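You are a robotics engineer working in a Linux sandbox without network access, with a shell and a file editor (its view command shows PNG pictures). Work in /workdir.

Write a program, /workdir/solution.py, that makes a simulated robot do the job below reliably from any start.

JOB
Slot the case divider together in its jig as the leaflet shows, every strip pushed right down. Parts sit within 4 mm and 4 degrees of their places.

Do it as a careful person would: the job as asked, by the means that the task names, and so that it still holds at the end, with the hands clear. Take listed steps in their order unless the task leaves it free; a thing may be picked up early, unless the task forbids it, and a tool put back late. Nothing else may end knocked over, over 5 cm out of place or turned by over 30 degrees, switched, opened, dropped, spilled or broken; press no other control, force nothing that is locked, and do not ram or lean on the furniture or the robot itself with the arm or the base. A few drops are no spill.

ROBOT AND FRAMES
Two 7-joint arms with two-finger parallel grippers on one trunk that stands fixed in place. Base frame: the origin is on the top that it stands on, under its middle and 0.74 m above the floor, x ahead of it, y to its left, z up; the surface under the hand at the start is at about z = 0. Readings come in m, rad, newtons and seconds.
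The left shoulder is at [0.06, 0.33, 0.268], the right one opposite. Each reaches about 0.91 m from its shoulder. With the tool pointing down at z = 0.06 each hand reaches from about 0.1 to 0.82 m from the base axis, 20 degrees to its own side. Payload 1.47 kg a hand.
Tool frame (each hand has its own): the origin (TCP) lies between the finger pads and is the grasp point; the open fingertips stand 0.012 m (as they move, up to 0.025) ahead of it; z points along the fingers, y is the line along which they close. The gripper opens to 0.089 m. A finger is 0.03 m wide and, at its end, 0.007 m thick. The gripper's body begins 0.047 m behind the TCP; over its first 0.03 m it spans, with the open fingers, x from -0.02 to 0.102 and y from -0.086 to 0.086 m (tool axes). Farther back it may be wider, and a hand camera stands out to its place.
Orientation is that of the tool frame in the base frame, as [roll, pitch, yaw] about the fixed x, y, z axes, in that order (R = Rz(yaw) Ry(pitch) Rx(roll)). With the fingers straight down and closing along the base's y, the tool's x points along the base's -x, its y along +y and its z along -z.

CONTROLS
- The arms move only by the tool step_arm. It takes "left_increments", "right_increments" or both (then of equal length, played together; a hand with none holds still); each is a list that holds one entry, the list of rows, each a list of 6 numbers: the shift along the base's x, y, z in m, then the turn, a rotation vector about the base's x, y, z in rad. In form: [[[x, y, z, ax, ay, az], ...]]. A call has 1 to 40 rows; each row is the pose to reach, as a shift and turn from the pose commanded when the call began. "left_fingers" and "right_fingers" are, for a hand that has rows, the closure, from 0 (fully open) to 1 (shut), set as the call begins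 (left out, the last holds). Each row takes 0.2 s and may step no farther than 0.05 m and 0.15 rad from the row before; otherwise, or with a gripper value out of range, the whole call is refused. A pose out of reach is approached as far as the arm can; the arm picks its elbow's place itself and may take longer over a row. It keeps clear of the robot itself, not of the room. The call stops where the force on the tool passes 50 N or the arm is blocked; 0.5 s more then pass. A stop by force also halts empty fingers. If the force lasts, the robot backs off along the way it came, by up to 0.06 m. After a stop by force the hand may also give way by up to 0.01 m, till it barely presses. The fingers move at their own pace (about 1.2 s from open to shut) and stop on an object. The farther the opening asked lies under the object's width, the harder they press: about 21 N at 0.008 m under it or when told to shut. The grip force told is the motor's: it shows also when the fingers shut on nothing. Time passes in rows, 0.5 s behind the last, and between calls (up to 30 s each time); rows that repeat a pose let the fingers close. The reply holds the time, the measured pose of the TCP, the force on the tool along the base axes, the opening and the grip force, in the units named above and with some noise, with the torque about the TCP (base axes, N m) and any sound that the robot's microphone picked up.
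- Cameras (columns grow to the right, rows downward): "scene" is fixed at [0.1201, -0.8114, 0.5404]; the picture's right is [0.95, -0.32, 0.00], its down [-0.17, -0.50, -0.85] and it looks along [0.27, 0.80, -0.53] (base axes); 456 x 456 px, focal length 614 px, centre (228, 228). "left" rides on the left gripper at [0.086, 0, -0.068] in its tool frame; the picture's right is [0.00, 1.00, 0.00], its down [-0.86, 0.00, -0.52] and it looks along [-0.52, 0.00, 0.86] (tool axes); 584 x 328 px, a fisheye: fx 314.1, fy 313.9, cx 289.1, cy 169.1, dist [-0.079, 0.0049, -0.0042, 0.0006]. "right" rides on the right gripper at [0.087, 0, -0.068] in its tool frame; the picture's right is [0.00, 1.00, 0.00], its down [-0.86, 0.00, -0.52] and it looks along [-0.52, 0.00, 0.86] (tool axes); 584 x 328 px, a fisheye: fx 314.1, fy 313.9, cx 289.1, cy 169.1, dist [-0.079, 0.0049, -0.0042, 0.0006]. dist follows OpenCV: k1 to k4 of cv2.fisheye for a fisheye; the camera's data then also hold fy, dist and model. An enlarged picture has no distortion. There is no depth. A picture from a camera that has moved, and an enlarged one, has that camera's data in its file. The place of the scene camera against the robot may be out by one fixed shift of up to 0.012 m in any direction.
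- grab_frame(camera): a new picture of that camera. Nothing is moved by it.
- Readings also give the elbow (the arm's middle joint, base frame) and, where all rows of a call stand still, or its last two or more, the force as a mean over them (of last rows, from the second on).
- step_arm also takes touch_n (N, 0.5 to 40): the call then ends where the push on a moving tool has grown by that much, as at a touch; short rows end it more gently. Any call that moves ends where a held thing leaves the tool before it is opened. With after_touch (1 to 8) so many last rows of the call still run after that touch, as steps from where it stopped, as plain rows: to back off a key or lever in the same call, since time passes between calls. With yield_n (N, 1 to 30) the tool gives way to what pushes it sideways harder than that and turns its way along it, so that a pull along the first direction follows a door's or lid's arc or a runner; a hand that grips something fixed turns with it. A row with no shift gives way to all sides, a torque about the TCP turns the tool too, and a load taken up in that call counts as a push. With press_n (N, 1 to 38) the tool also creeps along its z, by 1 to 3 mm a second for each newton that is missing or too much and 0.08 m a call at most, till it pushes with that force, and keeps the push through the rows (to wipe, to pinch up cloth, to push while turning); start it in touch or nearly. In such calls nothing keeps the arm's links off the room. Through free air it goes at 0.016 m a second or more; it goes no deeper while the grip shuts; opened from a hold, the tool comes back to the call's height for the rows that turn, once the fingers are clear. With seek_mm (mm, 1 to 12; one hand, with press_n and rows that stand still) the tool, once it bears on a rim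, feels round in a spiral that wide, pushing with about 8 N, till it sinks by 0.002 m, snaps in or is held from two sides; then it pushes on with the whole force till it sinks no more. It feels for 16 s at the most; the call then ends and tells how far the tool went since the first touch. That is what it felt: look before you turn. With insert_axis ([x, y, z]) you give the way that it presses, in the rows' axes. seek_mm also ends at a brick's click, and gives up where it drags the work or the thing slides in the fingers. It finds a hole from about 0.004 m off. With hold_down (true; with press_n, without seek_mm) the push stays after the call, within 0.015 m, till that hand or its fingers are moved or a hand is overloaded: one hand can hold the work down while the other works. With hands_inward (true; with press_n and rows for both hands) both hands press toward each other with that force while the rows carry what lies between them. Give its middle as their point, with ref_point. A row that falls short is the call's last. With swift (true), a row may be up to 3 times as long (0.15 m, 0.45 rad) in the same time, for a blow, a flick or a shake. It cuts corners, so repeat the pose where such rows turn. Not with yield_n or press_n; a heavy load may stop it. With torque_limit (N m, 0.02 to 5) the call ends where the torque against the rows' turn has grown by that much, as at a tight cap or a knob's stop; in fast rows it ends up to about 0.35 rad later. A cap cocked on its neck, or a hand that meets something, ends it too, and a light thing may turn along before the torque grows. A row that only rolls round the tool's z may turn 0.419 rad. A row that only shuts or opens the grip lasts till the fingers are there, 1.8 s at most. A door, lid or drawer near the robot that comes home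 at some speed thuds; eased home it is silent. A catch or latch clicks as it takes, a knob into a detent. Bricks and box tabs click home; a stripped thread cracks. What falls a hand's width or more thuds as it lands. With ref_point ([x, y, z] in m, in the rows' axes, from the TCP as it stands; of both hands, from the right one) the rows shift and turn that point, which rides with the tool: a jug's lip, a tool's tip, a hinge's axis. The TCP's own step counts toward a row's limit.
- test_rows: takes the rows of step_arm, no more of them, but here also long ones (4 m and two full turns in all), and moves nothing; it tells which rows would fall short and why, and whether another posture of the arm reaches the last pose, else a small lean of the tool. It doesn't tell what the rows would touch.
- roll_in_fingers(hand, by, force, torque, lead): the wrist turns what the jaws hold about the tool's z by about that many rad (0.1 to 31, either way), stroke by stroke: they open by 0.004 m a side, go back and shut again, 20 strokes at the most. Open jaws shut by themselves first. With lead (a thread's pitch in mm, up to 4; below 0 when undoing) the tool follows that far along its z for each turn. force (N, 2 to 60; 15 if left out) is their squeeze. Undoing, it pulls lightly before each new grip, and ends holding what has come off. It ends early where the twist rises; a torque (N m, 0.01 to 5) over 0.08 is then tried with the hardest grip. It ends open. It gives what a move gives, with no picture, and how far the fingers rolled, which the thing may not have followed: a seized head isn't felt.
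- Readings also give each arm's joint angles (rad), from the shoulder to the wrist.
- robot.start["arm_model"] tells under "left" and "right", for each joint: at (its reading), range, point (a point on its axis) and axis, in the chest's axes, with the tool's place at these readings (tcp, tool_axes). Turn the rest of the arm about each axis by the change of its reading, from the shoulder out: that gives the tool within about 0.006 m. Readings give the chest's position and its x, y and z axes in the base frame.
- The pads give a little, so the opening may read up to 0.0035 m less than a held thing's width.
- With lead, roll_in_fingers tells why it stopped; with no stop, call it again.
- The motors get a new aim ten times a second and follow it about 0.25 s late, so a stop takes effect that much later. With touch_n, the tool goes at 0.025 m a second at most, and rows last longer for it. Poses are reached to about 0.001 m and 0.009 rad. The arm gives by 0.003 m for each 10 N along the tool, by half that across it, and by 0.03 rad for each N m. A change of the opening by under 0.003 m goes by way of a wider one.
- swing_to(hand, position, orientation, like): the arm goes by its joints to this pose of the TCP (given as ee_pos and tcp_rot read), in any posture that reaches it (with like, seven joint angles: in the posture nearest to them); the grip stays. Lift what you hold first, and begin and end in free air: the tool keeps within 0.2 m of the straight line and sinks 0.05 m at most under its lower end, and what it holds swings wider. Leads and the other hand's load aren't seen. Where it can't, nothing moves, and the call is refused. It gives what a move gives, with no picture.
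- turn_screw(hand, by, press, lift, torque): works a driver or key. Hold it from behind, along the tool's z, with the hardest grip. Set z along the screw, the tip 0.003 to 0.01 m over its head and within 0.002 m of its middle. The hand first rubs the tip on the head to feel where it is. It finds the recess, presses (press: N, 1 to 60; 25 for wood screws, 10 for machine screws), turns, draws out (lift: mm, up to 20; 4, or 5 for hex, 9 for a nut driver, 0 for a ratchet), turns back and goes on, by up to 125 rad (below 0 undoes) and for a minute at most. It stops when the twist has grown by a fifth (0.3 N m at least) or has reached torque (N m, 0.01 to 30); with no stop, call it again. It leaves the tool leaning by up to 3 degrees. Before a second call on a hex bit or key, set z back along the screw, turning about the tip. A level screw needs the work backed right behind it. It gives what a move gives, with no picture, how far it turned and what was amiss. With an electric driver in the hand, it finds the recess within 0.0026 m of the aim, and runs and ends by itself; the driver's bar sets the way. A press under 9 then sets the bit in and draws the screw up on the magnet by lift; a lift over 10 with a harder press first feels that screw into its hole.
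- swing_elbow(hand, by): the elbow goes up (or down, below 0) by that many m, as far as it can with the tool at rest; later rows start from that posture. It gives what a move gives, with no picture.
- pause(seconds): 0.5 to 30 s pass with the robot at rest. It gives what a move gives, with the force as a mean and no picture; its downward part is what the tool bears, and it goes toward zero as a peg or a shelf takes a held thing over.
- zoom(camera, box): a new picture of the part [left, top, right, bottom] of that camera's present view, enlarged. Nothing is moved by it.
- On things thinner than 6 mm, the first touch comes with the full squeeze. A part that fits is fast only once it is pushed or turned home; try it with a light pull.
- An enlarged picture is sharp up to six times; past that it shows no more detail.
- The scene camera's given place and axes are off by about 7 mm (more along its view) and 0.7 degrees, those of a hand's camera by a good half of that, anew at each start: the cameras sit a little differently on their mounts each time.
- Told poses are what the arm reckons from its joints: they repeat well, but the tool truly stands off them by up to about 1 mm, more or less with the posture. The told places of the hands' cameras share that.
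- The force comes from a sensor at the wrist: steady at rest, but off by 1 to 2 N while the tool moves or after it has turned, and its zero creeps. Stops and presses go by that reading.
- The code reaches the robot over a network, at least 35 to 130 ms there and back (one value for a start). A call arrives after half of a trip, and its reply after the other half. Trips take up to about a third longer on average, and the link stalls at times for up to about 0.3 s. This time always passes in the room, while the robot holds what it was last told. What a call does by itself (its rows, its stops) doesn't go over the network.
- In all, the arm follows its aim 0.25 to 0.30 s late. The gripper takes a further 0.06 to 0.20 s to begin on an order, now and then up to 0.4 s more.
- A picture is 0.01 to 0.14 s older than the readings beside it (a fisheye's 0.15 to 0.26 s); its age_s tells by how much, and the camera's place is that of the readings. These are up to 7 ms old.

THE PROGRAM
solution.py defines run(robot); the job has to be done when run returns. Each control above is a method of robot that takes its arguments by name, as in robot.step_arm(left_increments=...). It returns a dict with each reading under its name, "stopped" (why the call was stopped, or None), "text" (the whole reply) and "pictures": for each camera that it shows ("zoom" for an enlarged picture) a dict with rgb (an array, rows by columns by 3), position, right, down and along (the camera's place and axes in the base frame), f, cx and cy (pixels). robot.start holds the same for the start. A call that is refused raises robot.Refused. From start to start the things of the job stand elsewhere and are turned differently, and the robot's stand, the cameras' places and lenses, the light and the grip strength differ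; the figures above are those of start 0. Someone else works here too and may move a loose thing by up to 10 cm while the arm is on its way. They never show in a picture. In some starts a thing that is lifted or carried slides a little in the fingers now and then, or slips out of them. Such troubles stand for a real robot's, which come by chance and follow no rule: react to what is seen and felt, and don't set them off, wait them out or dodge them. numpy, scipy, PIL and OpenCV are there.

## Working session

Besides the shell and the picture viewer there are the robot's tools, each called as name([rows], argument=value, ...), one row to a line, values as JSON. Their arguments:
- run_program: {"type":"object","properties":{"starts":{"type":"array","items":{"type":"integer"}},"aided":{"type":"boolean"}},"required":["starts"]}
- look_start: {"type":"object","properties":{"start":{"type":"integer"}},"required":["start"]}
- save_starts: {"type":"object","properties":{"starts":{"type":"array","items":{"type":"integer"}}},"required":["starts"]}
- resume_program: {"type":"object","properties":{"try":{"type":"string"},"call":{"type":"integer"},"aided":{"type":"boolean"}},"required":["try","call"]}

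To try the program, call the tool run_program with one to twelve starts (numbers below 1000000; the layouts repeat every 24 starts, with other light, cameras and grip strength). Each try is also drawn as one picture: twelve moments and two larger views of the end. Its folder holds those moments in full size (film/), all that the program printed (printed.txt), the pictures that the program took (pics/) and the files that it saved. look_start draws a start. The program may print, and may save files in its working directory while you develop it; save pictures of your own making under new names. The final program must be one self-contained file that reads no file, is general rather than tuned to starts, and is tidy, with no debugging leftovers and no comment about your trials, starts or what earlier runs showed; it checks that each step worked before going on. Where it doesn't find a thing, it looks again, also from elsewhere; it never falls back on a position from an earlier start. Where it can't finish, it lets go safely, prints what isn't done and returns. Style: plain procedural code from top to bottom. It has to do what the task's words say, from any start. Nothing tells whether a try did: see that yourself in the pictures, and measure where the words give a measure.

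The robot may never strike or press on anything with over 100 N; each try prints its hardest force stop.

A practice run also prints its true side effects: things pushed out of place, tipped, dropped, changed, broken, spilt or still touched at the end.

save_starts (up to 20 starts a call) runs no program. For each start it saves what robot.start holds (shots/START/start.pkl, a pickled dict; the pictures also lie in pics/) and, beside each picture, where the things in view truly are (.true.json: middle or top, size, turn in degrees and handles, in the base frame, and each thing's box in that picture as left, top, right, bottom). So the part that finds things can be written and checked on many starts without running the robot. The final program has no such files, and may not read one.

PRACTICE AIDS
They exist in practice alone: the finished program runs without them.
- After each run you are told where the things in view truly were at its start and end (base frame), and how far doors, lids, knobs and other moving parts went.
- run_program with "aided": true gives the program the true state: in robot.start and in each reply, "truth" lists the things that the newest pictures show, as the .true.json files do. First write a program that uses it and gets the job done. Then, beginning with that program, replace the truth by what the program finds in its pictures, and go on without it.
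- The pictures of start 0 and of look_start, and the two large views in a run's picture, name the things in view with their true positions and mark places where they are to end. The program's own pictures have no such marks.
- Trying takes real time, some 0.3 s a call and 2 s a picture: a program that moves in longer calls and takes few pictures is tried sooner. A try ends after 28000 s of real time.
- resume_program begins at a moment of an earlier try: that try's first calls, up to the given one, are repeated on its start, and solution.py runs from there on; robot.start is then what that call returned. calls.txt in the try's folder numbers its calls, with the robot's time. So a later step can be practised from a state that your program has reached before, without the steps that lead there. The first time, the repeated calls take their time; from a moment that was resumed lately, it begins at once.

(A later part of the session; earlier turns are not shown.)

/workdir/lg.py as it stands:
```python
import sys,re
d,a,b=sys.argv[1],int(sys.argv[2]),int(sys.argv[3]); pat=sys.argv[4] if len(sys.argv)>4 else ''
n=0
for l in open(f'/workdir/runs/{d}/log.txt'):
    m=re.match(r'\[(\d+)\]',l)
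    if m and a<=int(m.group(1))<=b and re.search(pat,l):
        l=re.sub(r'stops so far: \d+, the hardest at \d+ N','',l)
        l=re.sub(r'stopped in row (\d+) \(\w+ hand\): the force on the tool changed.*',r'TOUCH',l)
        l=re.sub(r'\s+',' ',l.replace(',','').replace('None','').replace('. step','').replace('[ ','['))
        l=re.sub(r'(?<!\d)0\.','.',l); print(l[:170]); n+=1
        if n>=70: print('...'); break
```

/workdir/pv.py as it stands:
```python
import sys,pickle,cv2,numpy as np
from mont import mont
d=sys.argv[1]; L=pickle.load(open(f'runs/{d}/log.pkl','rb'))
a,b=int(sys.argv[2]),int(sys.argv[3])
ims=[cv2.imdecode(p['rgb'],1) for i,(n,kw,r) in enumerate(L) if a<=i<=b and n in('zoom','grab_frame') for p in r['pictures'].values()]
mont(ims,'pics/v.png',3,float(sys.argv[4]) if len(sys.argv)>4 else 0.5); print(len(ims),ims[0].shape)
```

```bash
cd /workdir && python3 lg.py 041_start114 460 512 | cut -c1-260 | tail -120
```

```text
[460] r 1044.0 [.3511 -.0214 .0852] F [.2 .1 .0] T [-.02 .02 .0] gap .0029 
[461] r 1045.4 [.3516 -.0209 .0816] F [-.3 -.1 .9] T [.04 -.04 .0] gap .0029 TOUCH 
[461] HOME 0 2 .0006 [-.0001 .0001] 
[462] r 1046.6 [.3516 -.021 .0815] F [-.2 .0 .6] T [.01 -.04 .0] gap .0199 
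[463] r 1048.1 [.351 -.021 .1568] F [.1 -.2 -.7] T [.03 .01 .0] gap .0199 
[464] r 1049.1 [.3497 -.0205 .1569] F [.0 .0 .4] T [.01 -.01 .0] gap .0 
[465] r 1051.2 [.3501 -.0208 .1205] F [-.1 -.2 .1] T [.02 -.02 .0] gap .0 
[466] r 1053.0 [.3498 -.0197 .1163] F [-.4 .2 1.0] T [-.04 -.05 .0] gap .0 TOUCH 
[467] r 1054.5 [.351 -.0215 .1567] F [.2 -.1 -.4] T [.02 .02 .0] gap .0 
[468] r 1056.7 [.1702 -.0211 .1563] F [.4 -.2 -.2] T [.04 .06 .0] gap .0 
[469] r 1058.7 [.1698 -.0204 .1205] F [-.6 -.1 .1] T [.01 -.09 .01] gap .0 
[470] r 1060.5 [.1699 -.0198 .1164] F [-.3 .2 1.1] T [-.02 .0 .0] gap .0 TOUCH 
[471] r 1062.0 [.1706 -.0206 .1561] F [-.1 -.2 .1] T [.04 -.01 -.01] gap .0 
[471] PRESS [-.0003 -.0002] 
[472] r 1063.9 [.1707 -.0206 .2403] F [.2 .1 -.2] T [-.01 .03 -.01] gap .0 
[473] . swin r 1066.1 [.3541 -.3652 .3125] F [.5 -.2 -.8] T [.04 .04 .01] gap .0 
[474] r 1068.1 [.3541 -.3653 .3126] F [.2 -.2 -.2] T [.03 .02 .01] gap .0883 
[475] SURVEY [(array([.3342 -.3652]) .2) (array([.3334 -.4104]) .1)] 
[476] r 1072.8 [.3637 -.3643 .1303] F [.2 -.2 -.4] T [.03 .03 .0] gap .03 
[477] TAKE 1.0 [. -.0001 . . . .0033] 
[477] truth [.331 -.366 .052] .0 0 [.012 .092] mine-truth mm [3.2 .8 . ] 
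[478] r 1075.7 [.3639 -.365 .0803] F [.1 .0 .4] T [-.01 .01 .0] gap .03 
[479] r 1077.3 [.3639 -.3651 .0803] F [.4 -.4 .4] T [-.09 .03 .09] gap .0032 
[480] r 1079.2 [.3633 -.365 .1902] F [-.3 .1 .5] T [-.02 -.05 -.01] gap .0029 
[481] r 1080.2 [.3535 -.3291 .1898] F [.3 .0 .5] T [.0 .04 -.01] gap .0029 
[481] INJECT 5 .13 .017 
[482] r 1081.8 [.3329 -.2469 .1902] F [.0 .2 .3] T [-.03 -.02 .0] gap .018 
[483] r 1083.2 [.3329 -.247 .19] F [-.1 .5 .3] T [-.08 -.02 -.01] gap .0199 
[483] DUMP short [.3028 -.247 .1623] 
[484] . swin l 1085.6 [.3401 .4998 .3597] F [.0 -.2 -.2] T [.03 .0 .01] gap .0888 
[485] r 1086.6 [.3328 -.2475 .2407] F [.2 .1 .9] T [-.01 .02 -.01] gap .0199 
[486] r 1088.4 [.3329 -.2474 .2405] F [.0 -.2 .9] T [.03 -.01 -.01] gap .0883 
[487] . swin r 1090.8 [.2363 -.2467 .3435] F [.5 -.6 -.5] T [.08 .0 .05] gap .0883 
[489] . swin r 1093.8 [.3129 -.392 .3146] F [-.3 1.3 -.9] T [-.19 -.05 -.01] gap .0883 
[491] . swin r 1095.4 [.4 -.3124 .328] F [.1 .6 .2] T [-.07 .0 .0] gap .0883 
[493] . swin r 1097.2 [.4104 -.2013 .3277] F [-.2 .4 .5] T [-.05 -.03 -.01] gap .0883 
[495] . swin r 1098.7 [.3338 -.1342 .3283] F [-.4 .8 -.7] T [-.11 -.08 -.01] gap .0883 
[496] truth [.32 -.319 .052] .0 4 [.012 .092] mine-truth mm [-1.3 1. -.1] 
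[496] LOOSE short [.3028 -.247 .04 ] 5 .39 [.3187 -.318 .0519] [-1. -. .01] [.01 .09 1. ] 
[497] . swin l 1117.8 [.3399 .4997 .3597] F [-.2 -.3 -.4] T [.05 -.03 .01] gap .0888 
[498] . swin r 1120.1 [.3396 -.5003 .3602] F [-.3 .3 .1] T [-.04 -.05 .0] gap .0883 
[500] READY True True 
[500] PLAN 1378 0 right cost -.14 opening .018 local [.03 . -.012 . -. . ] lean [-.09 .01 . . ] 
[501] r 1127.1 [.3495 -.3117 .2398] F [.1 .1 .0] T [-.02 .01 .0] gap .0175 
[502] r 1132.5 [.3496 -.3117 .1194] F [-.1 .5 .2] T [-.07 -.01 .0] gap .0175 
[503] r 1134.9 [.3488 -.3154 .0793] F [-.3 .0 .1] T [.0 -.04 .01] gap .0175 
[504] r 1138.1 [.3488 -.3155 .0793] F [.5 -.8 .1] T [.06 .07 .07] gap .0032 
[505] r 1140.8 [.3483 -.3151 .1193] F [.3 -.5 -4.3] T [.21 -.04 .0] gap .0029 
[506] r 1142.4 [.3483 -.3147 .1906] F [.1 -.1 -5.2] T [.13 -.08 -.01] gap .0029 
[507] . swin l 1144.7 [.3402 .3698 .3398] F [-.4 -.3 -.2] T [.05 -.06 .0] gap .0888 
[508] l 1145.5 [.3401 .3699 .3401] F [-.2 -.2 -.2] T [.04 -.03 .0] gap .0888 
[509] l 1148.7 [.2591 .1104 .3258] F [-.3 -.5 -.3] T [.07 -.04 .01] gap .0888 
[509] r 1148.7 [.2896 -.0802 .1901] F [-.4 -.4 -4.7] T [.16 -.14 .0] gap .0029 
[510] MEASURE .71 [.0005 -. -.001 . .0108 . ] 
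[510] truth [.261 -.08 .163] .0 0 [.122 .203] mine-truth mm [-.5 -.2 .2] 
[511] l 1151.9 [.3401 .3703 .3398] F [-.3 -.5 -.3] T [.09 -.05 .01] gap .0888 
[511] r 1151.9 [.29 -.0806 .1888] F [-.3 -.6 -4.8] T [.18 -.14 .0] gap .0029 
[512] r 1153.3 [.2895 -.0805 .1795] F [.0 .4 .1] T [-.07 .01 .0] gap .0029 TOUCH 
```

```bash
cd /workdir && wc -l src/*.py && cat src/a_base.py src/m_main.py
```

```text
  271 src/a_base.py
  211 src/b_vision.py
  298 src/c_strips.py
   59 src/d_room.py
  226 src/m_main.py
  176 src/r_recover.py
   81 src/x_run.py
   54 src/z_dbg.py
 1376 total
"""Slots the case divider together in its jig.

The left hand stands the three long strips in the jig's rails, slots up. The right hand then pushes the four
short strips down across them, from left to right. Poses are 4 x 4 matrices in the base frame. A strip's own
frame lies in the middle of its top edge, with x along the strip and z up.
"""
from itertools import combinations, product

import cv2
import numpy as np
from scipy.ndimage import uniform_filter1d
from scipy.spatial.transform import Rotation

# The strips.
PITCH, THICK, HEIGHT, FLUTE = 0.06, 0.003, 0.08, 0.00775
SLOT, SLOT_MOUTH, SLOT_LEAD, SLOT_DEPTH = 0.0019, 0.0059, 0.008, 0.041
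LONG = {"name": "long", "hand": "left", "half": 0.15, "slots": (-0.09, -0.03, 0.03, 0.09), "grip_at": 0.0,
        "count": 3, "stand": 0.08}
SHORT = {"name": "short", "hand": "right", "half": 0.12, "slots": (-0.06, 0.0, 0.06), "grip_at": 0.03,
         "count": 4, "stand": 0.11}
STAND_PITCH, STAND_BAR, STAND_Z = 0.045, (0.006, 0.031), 0.036

# The jig, as half widths and heights about the middle of its foot.
BOARD_X, BOARD_Y, BOARD_Z = 0.1297, 0.1647, 0.012
RAIL_X, RAIL_IN, RAIL_OUT, RAIL_Z = 0.0901, 0.1219, 0.151, 0.045
WALL_OUT, WALL_Z = 0.162, 0.0385
GROOVE, GROOVE_MOUTH, GROOVE_Z = 0.00185, 0.00485, 0.0407
TOP_Z = BOARD_Z + HEIGHT

# The hands. They work with their cameras outward, which keeps the wrists in the middle of their range.
SIDE = {"left": 1, "right": -1}
OTHER = {"left": "right", "right": "left"}
DOWN = np.diag([1.0, -1.0, -1.0])
FULL_GAP, PINCH_GAP, TIP, GRIP_DEPTH = 0.089, 0.03, 0.0246, 0.012
APPROACH, CARRY_LIFT, SWING_Z = 0.04, 0.11, 0.24


class Unfinished(Exception):
    """The job cannot go on."""


# ---------------------------------------------------------------- geometry

def turn(vector):
    return Rotation.from_rotvec(vector).as_matrix()


def turn_of(matrix):
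    return Rotation.from_matrix(matrix).as_rotvec()


def yawed(angle):
    return turn([0.0, 0.0, angle])


def frame(rotation, place):
    matrix = np.eye(4)
    matrix[:3, :3], matrix[:3, 3] = rotation, place
    return matrix


def inverse(pose):
    return np.linalg.inv(pose)


def carry(pose, points):
    return np.asarray(points) @ pose[:3, :3].T + pose[:3, 3]


def nudge(values):
    return frame(turn(values[3:6]), values[:3])


def shifted(pose, shift):
    return frame(pose[:3, :3], pose[:3, 3] + shift)


def raised(pose, height):
    return shifted(pose, [0.0, 0.0, height])


def backed(pose, distance):
    return shifted(pose, -distance * pose[:3, 2])


def centre(strip):
    return carry(strip, [0.0, 0.0, -HEIGHT / 2])


def both_ways(strip):
    """A strip is the same when turned end for end."""
    return strip, strip @ frame(yawed(np.pi), np.zeros(3))


def heading(pose):
    return np.arctan2(pose[1, 0], pose[0, 0])


def span(start, end):
    """The shift and the turn, in base axes, that lead from one pose to another."""
    return np.r_[end[:3, 3] - start[:3, 3], turn_of(end[:3, :3] @ start[:3, :3].T)]


def stepped(pose, row):
    return frame(turn(row[3:]) @ pose[:3, :3], pose[:3, 3] + row[:3])


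def close(first, second, distance, angle):
    difference = span(first, second)
    return np.linalg.norm(difference[:3]) < distance and np.linalg.norm(difference[3:]) < angle


def ring(middle, radius):
    angles = np.arange(8) * np.pi / 4
    return middle + radius * np.c_[np.cos(angles), np.sin(angles), np.zeros(8)]


# ---------------------------------------------------------------- the robot

def tool(cell, hand):
    now = cell["now"]
    return frame(Rotation.from_euler("xyz", now[hand + "_tcp_rot"]).as_matrix(), now[hand + "_ee_pos"])


def wrench(cell, hand):
    return np.r_[cell["now"][hand + "_wrist_force"], cell["now"][hand + "_torque"]]


def gap(cell, hand):
    return cell["now"][hand + "_finger_gap"]


def new_cell(robot):
    """Everything that the program knows about the robot and the work."""
    cell = {"robot": robot, "now": robot.start, "aim": {}, "lens": {}, "mount": {}, "jig": {}, "shoulder": {},
            "hold": None, "last_seen": None, "tried": [], "placed": [], "stand": {},
            "stock": {"long": [], "short": []}}
    for hand in SIDE:
        lens = cell["lens"][hand] = robot.start["pictures"][hand]
        axes = Rotation.from_matrix(np.array([lens["right"], lens["down"], lens["along"]]).T).as_matrix()
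        cell["aim"][hand] = tool(cell, hand)
        cell["shoulder"][hand] = np.add(robot.start["chest position"], robot.start["arm_model"][hand]["point"][0])
        cell["mount"][hand] = inverse(tool(cell, hand)) @ frame(axes, lens["position"])
    return cell


def move(cell, goals, step=0.04, opening=None, rest=0, **options):
    """Takes the hands straight to their goals, easing in and out. Tells whether they got there."""
    spans = {hand: span(cell["aim"][hand], goal) for hand, goal in goals.items()}
    length = max(max(np.linalg.norm(s[:3]), np.linalg.norm(s[3:]) / 3) for s in spans.values())
    count = int(np.clip(np.ceil(length / step), 1, 36 - rest))
    pace = np.r_[1 / 3, 2 / 3, np.ones(count - 2), 2 / 3, 1 / 3] if count > 2 and step > 0.01 else np.ones(count)
    shares = np.r_[np.cumsum(pace) / pace.sum(), np.ones(rest)]
    for hand in goals:
        options[hand + "_increments"] = [np.outer(shares, spans[hand]).tolist()]
        if opening is not None:
            options[hand + "_fingers"] = float(np.clip(1 - opening / FULL_GAP, 0, 1))
    now = cell["now"] = cell["robot"].step_arm(**options)
    arrived = not now["stopped"] and "out of reach" not in now["text"]
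    for hand, goal in goals.items():
        cell["aim"][hand] = goal if arrived and close(goal, tool(cell, hand), 0.012, 0.06) else tool(cell, hand)
    return arrived


def bearing(cell, hand, pose):
    """The direction from the shoulder to the wrist."""
    x, y, _ = carry(pose, [0.0, 0.0, -0.2]) - cell["shoulder"][hand]
    return np.arctan2(y, x)


def lean_and_twist(cell, hand, pose):
    """A tool's turn as a lean from straight down and a twist, counted the way round that the wrist can go."""
    axis = np.cross([0.0, 0.0, -1.0], pose[:3, 2])
    lean = axis / (np.linalg.norm(axis) + 1e-9) * np.arccos(np.clip(-pose[2, 2], -1, 1))
    ahead = bearing(cell, hand, pose)
    return np.r_[lean, ahead + heading(yawed(-ahead) @ turn(-lean) @ pose[:3, :3])]


def waypoints(cell, hand, goal, legs):
    """Poses on the way to a goal. A hand that holds a strip turns about the strip's centre."""
    hold = cell["hold"]
    pivot = centre(hold["pose"]) if hold and hold["hand"] == hand else np.zeros(3)
    first, last = (np.r_[carry(pose, pivot), lean_and_twist(cell, hand, pose)] for pose in (cell["aim"][hand], goal))
    return [frame(turn(stop[3:6]) @ yawed(stop[6]) @ DOWN, stop[:3]) @ frame(np.eye(3), -pivot)
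            for stop in np.linspace(first, last, legs + 1)[1:]]


def travel(cell, goals, step=0.04, **options):
    """A move through free air, in legs where it turns far. The readings correct the pose taken to be commanded."""
    turns = [lean_and_twist(cell, hand, goals[hand]) - lean_and_twist(cell, hand, cell["aim"][hand]) for hand in goals]
    legs = 1 + int(np.linalg.norm(turns, axis=1).max() / 1.8)
    for stops in zip(*(waypoints(cell, hand, goal, legs) for hand, goal in goals.items())):
        if not move(cell, dict(zip(goals, stops)), step, **options):
            return False
    for hand in goals:
        aim, here = cell["aim"][hand], tool(cell, hand)
        cell["aim"][hand] = stepped(aim, 0.3 * span(aim, here)) if close(aim, here, 0.002, 0.02) else here
    return True


def rise(cell, hand, height):
    aim = cell["aim"][hand]
    return aim[2, 3] > height - 0.005 or travel(cell, {hand: raised(aim, height - aim[2, 3])}, 0.025)


def set_fingers(cell, hand, opening):
    move(cell, {hand: cell["aim"][hand]}, opening=opening)


def swing(cell, hand, goal):
    """Takes an empty hand high over the table to a pose, ending with the elbow up."""
    rise(cell, hand, SWING_Z)
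    angles = Rotation.from_matrix(goal[:3, :3]).as_euler("xyz")
    like = [float(-SIDE[hand] * bearing(cell, hand, goal)), -0.5, 0.0, 2.1, 0.0, 1.5, 0.0]
    try:
        cell["now"] = cell["robot"].swing_to(hand=hand, position=goal[:3, 3].tolist(), orientation=angles.tolist(),
                                             like=like)
    except cell["robot"].Refused:
        return False
    cell["aim"][hand] = tool(cell, hand)
    return close(goal, tool(cell, hand), 0.01, 0.05)


def go_high(cell, hand, goal):
    """Takes an empty hand out of the way, in a straight line if the arm cannot swing there."""
    if not swing(cell, hand, goal):
        travel(cell, {hand: goal})


def parked(hand, aside=0.38):
    return frame(DOWN, [0.34, aside * SIDE[hand], 0.36])


def take_posture(cell):
    """Brings both arms, however they stand, high up into a posture with the elbow up and the wrist free."""
    move(cell, {hand: frame(tool(cell, hand)[:3, :3], [0.37, 0.34 * SIDE[hand], 0.38]) for hand in SIDE},
         opening=FULL_GAP)
    for hand in SIDE:
        offsets = ([0.0, 0.0, 0.0], [0.06, 0.0, 0.06], [0.04, 0.08 * SIDE[hand], 0.06], [0.1, 0.0, 0.14])
        if not any(swing(cell, hand, shifted(parked(hand), offset)) for offset in offsets):
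            raise Unfinished(f"the {hand} arm cannot take its working posture")


def pixels(lens, rays):
    flat = rays[..., :2] / np.maximum(rays[..., 2:], 1e-6)
    if lens.get("model") == "fisheye":
        radius = np.linalg.norm(flat, axis=-1, keepdims=True) + 1e-9
        angle = np.arctan(radius)
        flat = flat / radius * angle * np.polyval([*lens["dist"][::-1], 1.0], angle ** 2)
    return flat * [lens["f"], lens.get("fy", lens["f"])] + [lens["cx"] - 0.5, lens["cy"] - 0.5]


def look(cell, hand, points=None):
    """A view from a hand's camera: the whole picture, or enlarged around the given points."""
    lens, eye = cell["lens"][hand], tool(cell, hand) @ cell["mount"][hand]
    if points is None:
        picture = cell["robot"].grab_frame(camera=hand)["pictures"][hand]
    else:
        size = np.array(lens["rgb"].shape[1::-1])
        spots = pixels(lens, carry(inverse(eye), points))
        low = np.clip(spots.min(0) - 8, 0, size - 40)
        high = np.clip(spots.max(0) + 8, low + 40, size)
        picture = cell["robot"].zoom(camera=hand, box=[int(v) for v in (*low, *high)])["pictures"]["zoom"]
    return dict(picture, eye=eye, hands=[(tool(cell, h), gap(cell, h)) for h in SIDE])


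def viewpoint(cell, hand, target, distance, yaw, tilt):
    """The tool pose whose camera looks at the target from that far, tilted by that much from straight down."""
    mount = cell["mount"][hand]
    rotation = yawed(yaw) @ turn([0.0, tilt - np.arcsin(-mount[0, 2]), 0.0]) @ DOWN
    return frame(rotation, np.asarray(target) - rotation @ (distance * mount[:3, 2] + mount[:3, 3]))


# ---------------------------------------------------------------- taking a strip from its stand

def over_jig(cell, hand, pose):
    x, y, _ = carry(inverse(cell["jig"][hand]), pose[:3, 3])
    return abs(x) < BOARD_X and abs(y) < BOARD_Y


def look_down(cell, hand, middle, radius):
    swing(cell, hand, viewpoint(cell, hand, middle, 0.33, 0.0, 0.25))
    set_fingers(cell, hand, FULL_GAP)
    return look(cell, hand, ring(middle, radius))


def survey(cell, kind):
    """Looks for upright strips on the hand's side of the jig, from several places. The nearest comes first."""
    hand = kind["hand"]
    spots = ((0.02, 0.31), (0.12, 0.29), (-0.08, 0.29), (0.08, 0.45), (-0.06, 0.45))
    middles = [pose[:3, 3] for pose in cell["stock"][kind["name"]][:1]]
    middles += [carry(cell["jig"][hand], [x, SIDE[hand] * y, TOP_Z]) for x, y in spots]
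    for _ in range(9):
        middle = middles.pop(0)
        found = spot_standing(look_down(cell, hand, middle, 0.2), middle, kind)
        found = sorted([pose for pose in found if not over_jig(cell, hand, pose)], key=lambda p: SIDE[hand] * p[1, 3])
        print('SURVEY', [(p[:2, 3], round(float(np.degrees(heading(p))), 1)) for p in found])  #DBG
        if found and np.linalg.norm(found[0][:3, 3] - middle) > 0.03:
            middles.insert(0, found[0][:3, 3])
        elif found or not middles:
            break
    cell["stock"][kind["name"]] = found
    if found:
        cell["last_seen"] = centre(found[0])
        cell["stand"][kind["name"]] = stand_solid(found[0], kind, sum(done is kind for done, _ in cell["placed"]))
    return found


def holding(cell):
    """Whether the fingers still stand as far apart as the strip between them demands."""
    hold = cell["hold"]
    return bool(hold) and abs(gap(cell, hold["hand"]) - hold["width"]) < 0.0015 + 0.08 * hold["width"]


def held(cell):
    return tool(cell, cell["hold"]["hand"]) @ cell["hold"]["pose"]


def lowest_point(cell):
    return carry(held(cell), face_points(cell["hold"]["kind"], HEIGHT))[:, 2].min()


def top_grip(at):
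    """The tool's pose in the frame of a strip that it pinches by the top edge."""
    return frame(DOWN, [at, 0.0, -GRIP_DEPTH])


def take(cell, kind, strip):
    """Grips an upright strip by its top edge, if it is still there. Tells whether the hand has it."""
    hand, at = kind["hand"], kind["grip_at"]
    grip = strip @ top_grip(at)
    travel(cell, {hand: raised(grip, 0.05)}, 0.03, opening=PINCH_GAP, rest=1)
    view = look(cell, hand, carry(strip, [[at - 0.02, 0, 0], [at + 0.085, 0, 0]]))
    seen, share = trace_line(view, strip, at - 0.01, at + 0.076, 0.006)
    print('TAKE', share, span(strip, seen)); truth(cell, kind, strip)  #DBG
    if share > 0.5 and close(seen, strip, 0.005, 0.05) and move(cell, {hand: grip}, 0.01, rest=1, touch_n=6):
        set_fingers(cell, hand, 0.0)
        cell["hold"] = {"hand": hand, "kind": kind, "pose": inverse(top_grip(at)), "width": THICK, "ready": True}
        if not holding(cell):
            let_go(cell)
    return holding(cell)


def let_go(cell):
    hold = cell["hold"]
    cell["last_seen"], cell["hold"] = centre(held(cell)), None
    set_fingers(cell, hold["hand"], hold["width"] + 0.017)


def set_down(cell):
    """Empties the hand. A strip that it still holds is first lowered until it touches."""
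    if holding(cell):
        hand = cell["hold"]["hand"]
        move(cell, {hand: raised(cell["aim"][hand], -lowest_point(cell))}, 0.01, touch_n=3)
    if cell["hold"]:
        let_go(cell)


def fetch(cell, kind):
    """Finds the next strip of a kind in its stand and grips it."""
    for _ in range(5):
        stock = survey(cell, kind)
        if not stock or take(cell, kind, stock[0]):
            del stock[:1]
            return


# ---------------------------------------------------------------- carrying a strip

def steer(cell, strip, other=None, step=0.03, **options):
    """Takes the held strip through free air to a pose, and the other hand to its own."""
    hold = cell["hold"]
    goals = {hold["hand"]: strip @ inverse(hold["pose"])}
    if other is not None:
        goals[OTHER[hold["hand"]]] = other
    return travel(cell, goals, step, **options) and holding(cell)


def lane(cell):
    return max(cell["jig"]["left"][0, 3], cell["shoulder"]["left"][0] + 0.26)


def lift(cell):
    """Lifts the held strip over everything on the table, and takes it into the lane between robot and leaflet."""
    hand = cell["hold"]["hand"]
    strip = raised(held(cell), max(0.0, BOARD_Z + CARRY_LIFT - lowest_point(cell)))
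    wrist = backed(tool(cell, hand), 0.2)
    ahead = max(lane(cell) - centre(strip)[0], cell["shoulder"][hand][0] + 0.16 - wrist[0, 3])
    return steer(cell, strip, step=0.025) and (abs(ahead) < 0.02 or steer(cell, shifted(strip, [ahead, 0.0, 0.0])))


def aloft(cell, rotation):
    """A strip's pose high between the arms, where it is free to turn any way."""
    return frame(rotation, [lane(cell), 0.0, 0.26]) @ nudge([0, 0, HEIGHT / 2, 0, 0, 0])


def turn_high(cell, strip):
    """Takes the held strip up and across to a pose, and only then turns it."""
    across = (centre(strip) - centre(held(cell))) * [0, 1, 1]
    return steer(cell, shifted(held(cell), across)) and steer(cell, strip, rest=1)


def measure_hold(cell):
    """Learns from the other hand's camera how the strip sits between the pads. The jig ties both arms together."""
    hold, strip = cell["hold"], held(cell)
    kind, hand = hold["kind"], hold["hand"]
    view = look(cell, OTHER[hand], ring(centre(strip), kind["half"] + 0.03))
    view["eye"] = cell["jig"][hand] @ inverse(cell["jig"][OTHER[hand]]) @ view["eye"]
    strip, = leading(spot_face([view], strip, kind, 0.04, np.arange(-0.6, 0.6, 0.015)), 1)
    strip, share = fit_face([view], strip, kind, [0.01, 1e-5, 0.01, 1e-4, 0.1, 1e-4])
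    print('MEASURE', round(share, 2), span(hold["pose"], inverse(tool(cell, hand)) @ strip)); truth(cell, kind, strip)  #DBG
    if share > 0.45:
        hold["pose"] = inverse(tool(cell, hand)) @ strip
    return share > 0.45


def waiting(hand):
    return frame(yawed(SIDE[hand] * np.pi / 2) @ DOWN, [0.34, 0.37 * SIDE[hand], 0.34])


def stand_by(cell, hand):
    if not close(tool(cell, hand), waiting(hand), 0.06, 0.1):
        go_high(cell, hand, waiting(hand))
        set_fingers(cell, hand, FULL_GAP)


def bring(cell, place):
    """Carries the held strip over its place. On the way it is measured, then turned over the jig's middle."""
    jig, other = cell["jig"][cell["hold"]["hand"]], OTHER[cell["hold"]["hand"]]
    over = raised(place, CARRY_LIFT)
    shown = frame(jig[:3, :3], [jig[0, 3], over[1, 3], over[2, 3]])
    if not (lift(cell) and (close(held(cell), shown, 1, 0.7) or turn_high(cell, aloft(cell, np.eye(3))))):
        return False
    stand_by(cell, other)
    for tilt in (1.0, 0.8, 1.15):
        watch = viewpoint(cell, other, centre(shown), 0.35, heading(jig) + SIDE[other] * np.pi / 2, tilt)
        if not steer(cell, shown, watch, rest=1):
            return False
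        if measure_hold(cell):
            turned = frame(over[:3, :3], shown[:3, 3])
            return steer(cell, turned, waiting(other)) and (close(turned, over, 0.003, 1) or steer(cell, over))
    return False


# ---------------------------------------------------------------- slotting a strip in

def push_home(cell, place):
    """Lowers the strip by stages, shifting the given place by what it feels. Tells whether it may be let go."""
    kind, hand, grip = cell["hold"]["kind"], cell["hold"]["hand"], inverse(cell["hold"]["pose"])
    first, *stages = (0.045, 0.0235, 0.018, 0.004) if kind is LONG else (0.09, 0.068, 0.036, 0.004)
    before = place.copy()  #DBG
    if not (move(cell, {hand: raised(place @ grip, first)}, 0.01, rest=3, touch_n=6) and holding(cell)):
        return False
    free = wrench(cell, hand)
    for _ in range(10):
        arrived = move(cell, {hand: raised(place @ grip, stages[0])}, 0.005, rest=2, touch_n=8)
        load = wrench(cell, hand) - free
        blocked = not (arrived and holding(cell)) or load[2] > 4
        tipping = load[3:] @ place[:3, 1] - load[2] * grip[0, 3]
        if kind is LONG and len(stages) > 1 and abs(tipping) > 0.17:
            place[:3, 3] += 0.0009 * np.sign(tipping) * place[:3, 0]
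        elif not blocked:
            place[:2, 3] += 0.0003 * np.clip(load[:2], -4, 4)
            stages.pop(0)
        if blocked or not stages:
            break
    if not stages:
        move(cell, {hand: raised(place @ grip, -0.003)}, 0.002, touch_n=4)
    print('HOME', len(stages), _, round(tool(cell, hand)[2, 3] - (place @ grip)[2, 3], 4), (place - before)[:2, 3])  #DBG
    return holding(cell) and len(stages) <= 1


def press_down(cell, hand, kind, place):
    """Presses the strip down near both ends with shut fingers. Tells whether it is felt at its proper height."""
    heights = []
    rise(cell, hand, TOP_Z + TIP + 0.04)
    for side in (1, -1):
        spot = place @ frame(DOWN, [side * (kind["half"] - 0.03), 0.0, TIP])
        travel(cell, {hand: raised(spot, 0.04)}, opening=0.0, rest=1)
        if move(cell, {hand: raised(spot, 0.004)}, 0.01, touch_n=8):
            move(cell, {hand: raised(spot, -0.007)}, 0.002, touch_n=8)
        heights.append(tool(cell, hand)[2, 3] - spot[2, 3])
        travel(cell, {hand: raised(spot, 0.04)}, 0.02)
    print('PRESS', np.array(heights))  #DBG
    return all(-0.004 < height < 0.0025 for height in heights)


def slot_in(cell, spot):
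    """Puts the held strip in its place and tells whether it is seated. The hand ends empty either way."""
    kind, hand = cell["hold"]["kind"], cell["hold"]["hand"]
    place = place_for(cell, hand, spot)
    for _ in range(4):
        if holding(cell) and bring(cell, place) and push_home(cell, place):
            let_go(cell)
            return press_down(cell, hand, kind, place)
    set_down(cell)
    return False
```

```bash
cd /workdir && cat src/r_recover.py src/x_run.py src/d_room.py; python3 pv.py 041_start114 488 511 0.6
```

```text
# ---------------------------------------------------------------- picking up a strip that has slipped away

def look_around(cell, hand, middle):
    """Views of a place from five sides, with the other hand out of the way."""
    go_high(cell, OTHER[hand], parked(OTHER[hand], 0.5))
    rise(cell, hand, SWING_Z)
    set_fingers(cell, hand, FULL_GAP)
    views = []
    for yaw, tilt in ((0.0, -0.1), (1.5, 0.6), (0.6, 0.5), (-0.4, 0.5), (-1.3, 0.5), (-2.0, 0.4), (2.0, 0.4)):
        if len(views) < 5 and swing(cell, hand, viewpoint(cell, hand, middle, 0.42, SIDE[hand] * yaw, tilt)):
            views.append(look(cell, hand, ring(middle, 0.22)))
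    for kind, view in product((LONG, SHORT), views[:1]):
        stock = cell["stock"][kind["name"]]
        traced = [trace_line(view, pose, -kind["half"], kind["half"], 0.008) for pose in stock]
        stock[:] = [seen if share > 0.4 else pose for pose, (seen, share) in zip(stock, traced)]
    return views


def find_loose(cell, kind):
    """Finds a stray strip, looking first where one was last and then at the rest of the table."""
    spots = ((0.0, 0.0), (0.03, 0.24), (0.03, -0.24), (0.05, 0.42), (0.05, -0.42))
    places = [carry(cell["jig"]["left"], [x, y, 0.0]) for x, y in spots]
    if cell["last_seen"] is not None:
        places = sorted([cell["last_seen"], *places], key=lambda place: np.linalg.norm(place - cell["last_seen"]))
    dump(cell, kind, places[0])  #DBG
    for _ in range(9):
        middle = np.r_[places.pop(0)[:2], HEIGHT / 2]
        hand = "left" if middle[1] > 0 else "right"
        views = look_around(cell, hand, middle)
        score, strip = spot_loose(views, middle, kind, known_solids(cell, hand)) if len(views) > 1 else (0.0, None)
        print('LOOSE', kind["name"], middle, len(views), round(score, 2), *([] if strip is None else (centre(strip), strip[:3, 0].round(2), strip[:3, 2].round(2), truth(cell, kind, strip))))  #DBG
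        if score > 0.23 and np.linalg.norm((centre(strip) - middle)[:2]) > 0.08:
            places.insert(0, centre(strip))
        elif score > 0.28:
            cell["last_seen"] = centre(strip)
            return strip
        elif not places:
            break
    raise Unfinished(f"a {kind['name']} strip was not found")


def pinches(kind, at):
    """Ways to pinch either long edge. The pads may close at a slant to the face; that turns the strip to them."""
    for roll, pitch, slant, overlap in product((0.0, np.pi), 0.45 * np.arange(-2, 3), 0.3 * np.arange(-3, 4),
                                               (TIP + GRIP_DEPTH, 0.018)):
        pads = nudge([at, 0, -HEIGHT / 2, roll, 0, 0]) @ nudge([0, 0, (HEIGHT - overlap) / 2, 0, 0, 0])
        tool_pose = nudge([0, 0, 0, 0, pitch, 0]) @ frame(DOWN, [0.0, 0.0, TIP - overlap / 2])
        depth = overlap * np.cos(pitch) + 0.032 * np.sin(abs(pitch))
        yield {"grip": pads @ nudge([0, 0, 0, slant, 0, 0]) @ tool_pose, "pose": inverse(pads @ tool_pose),
               "width": THICK, "opening": 0.018 + depth * np.tan(abs(slant)),
               "ready": not roll and not pitch and abs(at) < kind["half"],
               "cost": abs(pitch) + 1.5 * slant ** 2 + 3 * slant ** 4 + 0.5 * (overlap < 0.02)}


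def spans(hand, strip, at):
    """Ways to take a strip across both long edges, with its top edge toward the other hand."""
    face = nudge([at, 0, -HEIGHT / 2, -SIDE[hand] * np.pi / 2, 0, 0])
    level = np.arctan2(-(strip @ face)[2, 1], (strip @ face)[2, 2])
    for slant in ([level] if abs(level) < 0.1 else [np.clip(level, -0.3, 0.3), 0.0]):
        width = HEIGHT * np.cos(slant) + THICK * abs(np.sin(slant))
        height = tip_reach(width) + THICK - HEIGHT / 2 * abs(np.sin(slant))
        grip = face @ nudge([0, 0, 0, slant, 0, 0]) @ frame(DOWN, [0.0, 0.0, height])
        yield {"grip": grip, "pose": inverse(grip), "width": width, "opening": width + 0.008, "ready": False,
               "cost": 1.1 + 2 * abs(slant)}


def in_reach(cell, hand, first, *others):
    rows = [span(cell["aim"][hand], pose).tolist() for pose in (*waypoints(cell, hand, first, 3), *others)]
    return "every row is in reach" in cell["robot"].test_rows(**{hand + "_increments": [rows]})["text"]


def strain(cell, hand, pose):
    """How far a pose takes the wrist from the middle of its range."""
    *lean, twist = lean_and_twist(cell, hand, pose)
    return np.linalg.norm(lean) ** 2 + 0.15 * (twist - bearing(cell, hand, pose)) ** 2


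def plan_grips(cell, kind, strip, spot):
    """The grips on a loose strip that have room, the best first. One that is to slot it in needs room there too."""
    known, half = solid_points(known_solids(cell, "left")), kind["half"]
    here, there = (np.vstack([known, solid_points([strip_solid(pose, kind)])])
                   for pose in (strip, place_for(cell, "left", spot)))
    places = np.r_[np.arange(0.03 - half, half - 0.02, 0.03), half - 0.008, 0.008 - half, half + 0.002, -0.002 - half]
    plans = []
    for hand, pose, at in product(SIDE, both_ways(strip), places):
        for way in (*pinches(kind, at), *spans(hand, pose, at)):
            grip = pose @ way["grip"]
            room = hand_room(grip, way["opening"], here) if grip[2, 2] < -np.cos(1.15) else 0.0
            if (room > 0.0015 and not between_fingers(grip, way["opening"], known)
                    and not any(close(grip, tried, 0.01, 0.2) for tried in cell["tried"])):
                home = place_for(cell, hand, spot) @ inverse(way["pose"])
                ready = way["ready"] and hand_room(home, 0.02, there) > 0.002
                risk = toward_leaflet(cell, hand, backed(grip, APPROACH))
                cost = (way["cost"] + 5 * abs(at) + (abs(at) > half) + strain(cell, hand, grip) + 0.6 * (not ready)
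                        + 150 * max(0.0, 0.005 - room) + 80 * risk - SIDE[hand] * backed(grip, 0.2)[1, 3])
                if risk < 0.08:
                    plans.append(dict(way, hand=hand, kind=kind, strip=pose, grip=grip, ready=ready, cost=cost))
    return sorted(plans, key=lambda plan: plan["cost"])


def choose_grip(cell, kind, strip, spot):
    """Parks the hands and gives the best grip that an arm can reach from there."""
    for hand in SIDE:
        go_high(cell, hand, parked(hand, 0.5))
    plans = plan_grips(cell, kind, strip, spot)
    for plan in plans[:80]:
        hand, before = plan["hand"], backed(plan["grip"], APPROACH)
        high = raised(before, max(0.0, SWING_Z - before[2, 3]))
        if in_reach(cell, hand, high, before, backed(plan["grip"], -0.01)):
            home = place_for(cell, hand, spot) @ inverse(plan["pose"])
            ready = plan["ready"] and in_reach(cell, hand, raised(home, CARRY_LIFT + 0.02), home)
            print('READY', plan["ready"], ready)  #DBG
            print('PLAN', len(plans), [p is plan for p in plans].index(True), hand, 'cost %.2f opening %.3f' % (plan["cost"], plan["opening"]), 'local', span(frame(DOWN, [0, 0, 0]), inverse(plan["strip"]) @ plan["grip"]).round(3), 'lean', lean_and_twist(cell, hand, plan["grip"]).round(2))  #DBG
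            return dict(plan, high=high, before=before, ready=ready)
    raise Unfinished(f"a {kind['name']} strip lies where the fingers cannot get at it")


def pick_up(cell, plan):
    """Grips a loose strip as it lies, stopping at any touch on the way, and raises it. No failed grip is repeated."""
    hand = plan["hand"]
    cell["tried"].append(plan["grip"])
    if (travel(cell, {hand: plan["high"]}, opening=plan["opening"])
            and travel(cell, {hand: plan["before"]}, 0.01, touch_n=6)
            and move(cell, {hand: plan["grip"]}, 0.01, rest=1, touch_n=6)):
        if plan["width"] > THICK:
            if not move(cell, {hand: backed(plan["grip"], -0.014)}, 0.001, touch_n=3):
                move(cell, {hand: backed(tool(cell, hand), tip_reach(plan["width"]) - tip_reach(plan["opening"]))})
            plan["pose"] = inverse(tool(cell, hand)) @ plan["strip"]
            set_fingers(cell, hand, plan["width"] - 0.012)
        else:
            travel(cell, {hand: plan["grip"]}, opening=0.0, rest=9, yield_n=3)
        cell["hold"] = plan
    away = raised if cell["hold"] else backed
    travel(cell, {hand: away(cell["aim"][hand], APPROACH)}, 0.005, rest=2, touch_n=15)
    if holding(cell):
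        cell["tried"].clear()


def meeting(cell):
    """A pose between the arms for the held strip, and the other hand's grip on it, that are easy on both wrists."""
    hold = cell["hold"]
    giver, giving, options = hold["hand"], inverse(hold["pose"]), []
    obstacle = solid_points([(giving, gripper_boxes(hold["width"] + 0.02))])
    for way, aside in product(both_ways(np.eye(4)), (0.0, PITCH, -PITCH)):
        grip = top_grip(hold["kind"]["grip_at"] + aside)
        room = clearance(obstacle, [(way @ grip, gripper_boxes(PINCH_GAP))]).min()
        across = SIDE[giver] * span(backed(way @ grip, 0.2), backed(giving, 0.2))[:3]
        level = Rotation.align_vectors([[0.0, 1.0, 0.0]], [across])[0].as_matrix()
        for roll in np.arange(0, 2 * np.pi, 0.1):
            strip = aloft(cell, turn([0.0, roll, 0.0]) @ level)
            cost = strain(cell, giver, strip @ giving) + strain(cell, OTHER[giver], strip @ way @ grip)
            options.append((cost + 3 * abs(aside) + 10 * (room < 0.005), strip, way, grip))
    return min(options, key=lambda option: option[0])[1:]


def hand_over(cell):
    """Passes a strip that is held otherwise to the other hand, which pinches its top edge."""
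    hold = cell["hold"]
    giver, taker = hold["hand"], OTHER[hold["hand"]]
    strip, way, grip = meeting(cell)
    if not (lift(cell) and turn_high(cell, strip)):
        return
    goal = held(cell) @ way @ grip
    if (travel(cell, {taker: backed(goal, 0.08)}, opening=PINCH_GAP) and holding(cell)
            and move(cell, {taker: goal}, 0.01, rest=1, touch_n=6)):
        set_fingers(cell, taker, 0.0)
        cell["hold"] = dict(hold, hand=taker, pose=inverse(grip), width=THICK, ready=True)
        if not holding(cell):
            cell["hold"] = hold
    free = OTHER[cell["hold"]["hand"]]
    print('HANDOVER', free == giver)  #DBG
    set_fingers(cell, free, hold["width"] + 0.02 if free == giver else PINCH_GAP)
    travel(cell, {free: backed(cell["aim"][free], 0.1)}, 0.01, rest=2)
    go_high(cell, free, parked(free))


# ---------------------------------------------------------------- the job

STEPS = ([(LONG, frame(yawed(-np.pi / 2), [x, 0.0, TOP_Z])) for x in reversed(SHORT["slots"])]
         + [(SHORT, frame(np.eye(3), [0.0, y, TOP_Z])) for y in reversed(LONG["slots"])])


def press_again(cell, kind, spot):
    hand = kind["hand"]
    for each in (OTHER[hand], hand):
        stand_by(cell, each)
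    return press_down(cell, hand, kind, place_for(cell, hand, spot))


def settle(cell, kind, spot):
    """Presses home a strip that is nearly in its place. If it stays high, the others are pressed down first."""
    if press_again(cell, kind, spot):
        return True
    for step in cell["placed"]:
        press_again(cell, *step)
    return press_again(cell, kind, spot)


def install(cell, kind, spot):
    """Puts one strip in its place, picking it up again if it slips away."""
    stand_by(cell, OTHER[kind["hand"]])
    fetch(cell, kind)
    for _ in range(10):
        if not cell["hold"]:
            strip = find_loose(cell, kind)
            off = np.linalg.norm(centre(strip) - centre(cell["jig"]["left"] @ spot))
            if off < 0.012 and (kind is SHORT or strip[2, 2] > 0.99) and settle(cell, kind, spot):
                return
            pick_up(cell, choose_grip(cell, kind, strip, spot))
        for _ in range(3):
            if holding(cell) and not cell["hold"]["ready"]:
                hand_over(cell)
        if holding(cell) and cell["hold"]["ready"] and slot_in(cell, spot):
            return
        set_down(cell)
    raise Unfinished(f"a {kind['name']} strip does not go into its place")


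def inspect(cell):
    """Looks aslant at the finished divider, and feels again for any strip that does not show in its place."""
    def shows(view, kind, spot):
        seen, share = trace_line(view, jig @ spot, -kind["half"], kind["half"], 0.008)
        print('INSPECT', round(share, 2), span(jig @ spot, seen))  #DBG
        return share > 0.4 and close(seen, jig @ spot, 0.002, 0.02)

    jig = cell["jig"]["right"]
    middle = carry(jig, [0.0, 0.0, TOP_Z])
    stand_by(cell, "left")
    swing(cell, "right", viewpoint(cell, "right", middle, 0.33, heading(jig) + np.pi / 4, 0.6))
    set_fingers(cell, "right", FULL_GAP)
    view = look(cell, "right", ring(middle, 0.17))
    for kind, spot in STEPS:
        if not (shows(view, kind, spot) or press_again(cell, kind, spot)):
            raise Unfinished(f"a {kind['name']} strip has come out of its place")


def run(robot):
    cell = new_cell(robot)
    try:
        take_posture(cell)
        measure_jig(cell, "right")
        survey(cell, SHORT)
        stand_by(cell, "right")
        measure_jig(cell, "left")
        for kind, spot in STEPS:
            install(cell, kind, spot)
            cell["placed"].append((kind, spot))
        inspect(cell)
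        print("Done: all strips are slotted in and pressed down.")
    except (Unfinished, robot.Refused) as trouble:
        print(f"Not done, with {len(cell['placed'])} of {len(STEPS)} strips put in: {trouble}")
        set_down(cell)
    for hand in SIDE:
        rise(cell, hand, SWING_Z)
    travel(cell, {hand: parked(hand) for hand in SIDE})


# ---------------------------------------------------------------- what is known to stand on the table

def strip_solid(pose, kind):
    return pose, np.array([box([-kind["half"], -THICK / 2, -HEIGHT], [kind["half"], THICK / 2, 0.0])])


def stand_solid(strip, kind, place):
    """The stand in which an upright strip has the given place, counted from the jig's side."""
    length, width = kind["stand"], kind["count"] * STAND_PITCH / 2
    aside = SIDE[kind["hand"]] * np.sign(strip[1, 1]) * (width - (place + 0.5) * STAND_PITCH)
    bars = [box([side * (length - STAND_BAR[0]), -width, 0.0], [side * (length - STAND_BAR[1]), width, STAND_Z])
            for side in (1, -1)]
    return (strip @ frame(np.eye(3), [0.0, aside, -TOP_Z]),
            np.array(bars + [box([-length, -width, 0.0], [length, width, BOARD_Z])]))


def known_solids(cell, hand):
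    strips = [(cell["jig"][hand] @ spot, kind) for kind, spot in cell["placed"]]
    strips += [(pose, kind) for kind in (LONG, SHORT) for pose in cell["stock"][kind["name"]]]
    return [(cell["jig"][hand], JIG["boxes"]), *cell["stand"].values()] + [strip_solid(*strip) for strip in strips]


def solid_points(solids):
    """Points that fill the solids more closely than a fingertip is thick."""
    clouds = []
    for pose, boxes in solids:
        for low, high in boxes:
            axes = [np.linspace(a, b, int((b - a) / 0.008) + 2) for a, b in zip(low, high)]
            clouds.append(carry(pose, np.stack(np.meshgrid(*axes), -1).reshape(-1, 3)))
    return np.vstack(clouds)


def hand_room(pose, opening, points):
    """How much room a hand has from the points and from the table."""
    boxes = gripper_boxes(opening)
    lowest = pose[2, 3] + (boxes * pose[2, :3]).min(1).sum(1).min()
    local = carry(inverse(pose), points)
    near = ((local > boxes.min((0, 1)) - 0.01) & (local < boxes.max((0, 1)) + 0.01)).all(1)
    return min(lowest, clearance(points[near], [(pose, boxes)]).min(initial=0.01))


def between_fingers(pose, opening, points):
    """Whether a hand's fingers would close on any of the points."""
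    x, y, z = carry(inverse(pose), points).T
    return ((np.abs(x) < 0.016) & (np.abs(y) < opening / 2) & (z < tip_reach(opening) - 0.002)).any()


def toward_leaflet(cell, hand, pose):
    """How far a hand and its wrist reach into the space where the leaflet may lean back behind the jig."""
    corners = [corner for low, high in gripper_boxes(0.0)[-2:] for corner in product(*zip(low, high))]
    x, _, z = carry(inverse(cell["jig"][hand]) @ pose, corners).T
    return max(0.0, (x - 0.7 * z).max() - BOARD_X - 0.02)


def place_for(cell, hand, spot):
    """A strip's place in the jig, the way round that suits the hand."""
    return max(both_ways(cell["jig"][hand] @ spot), key=lambda place: place[0, 0] - SIDE[hand] * place[1, 0])
6 (584, 584, 3)
```

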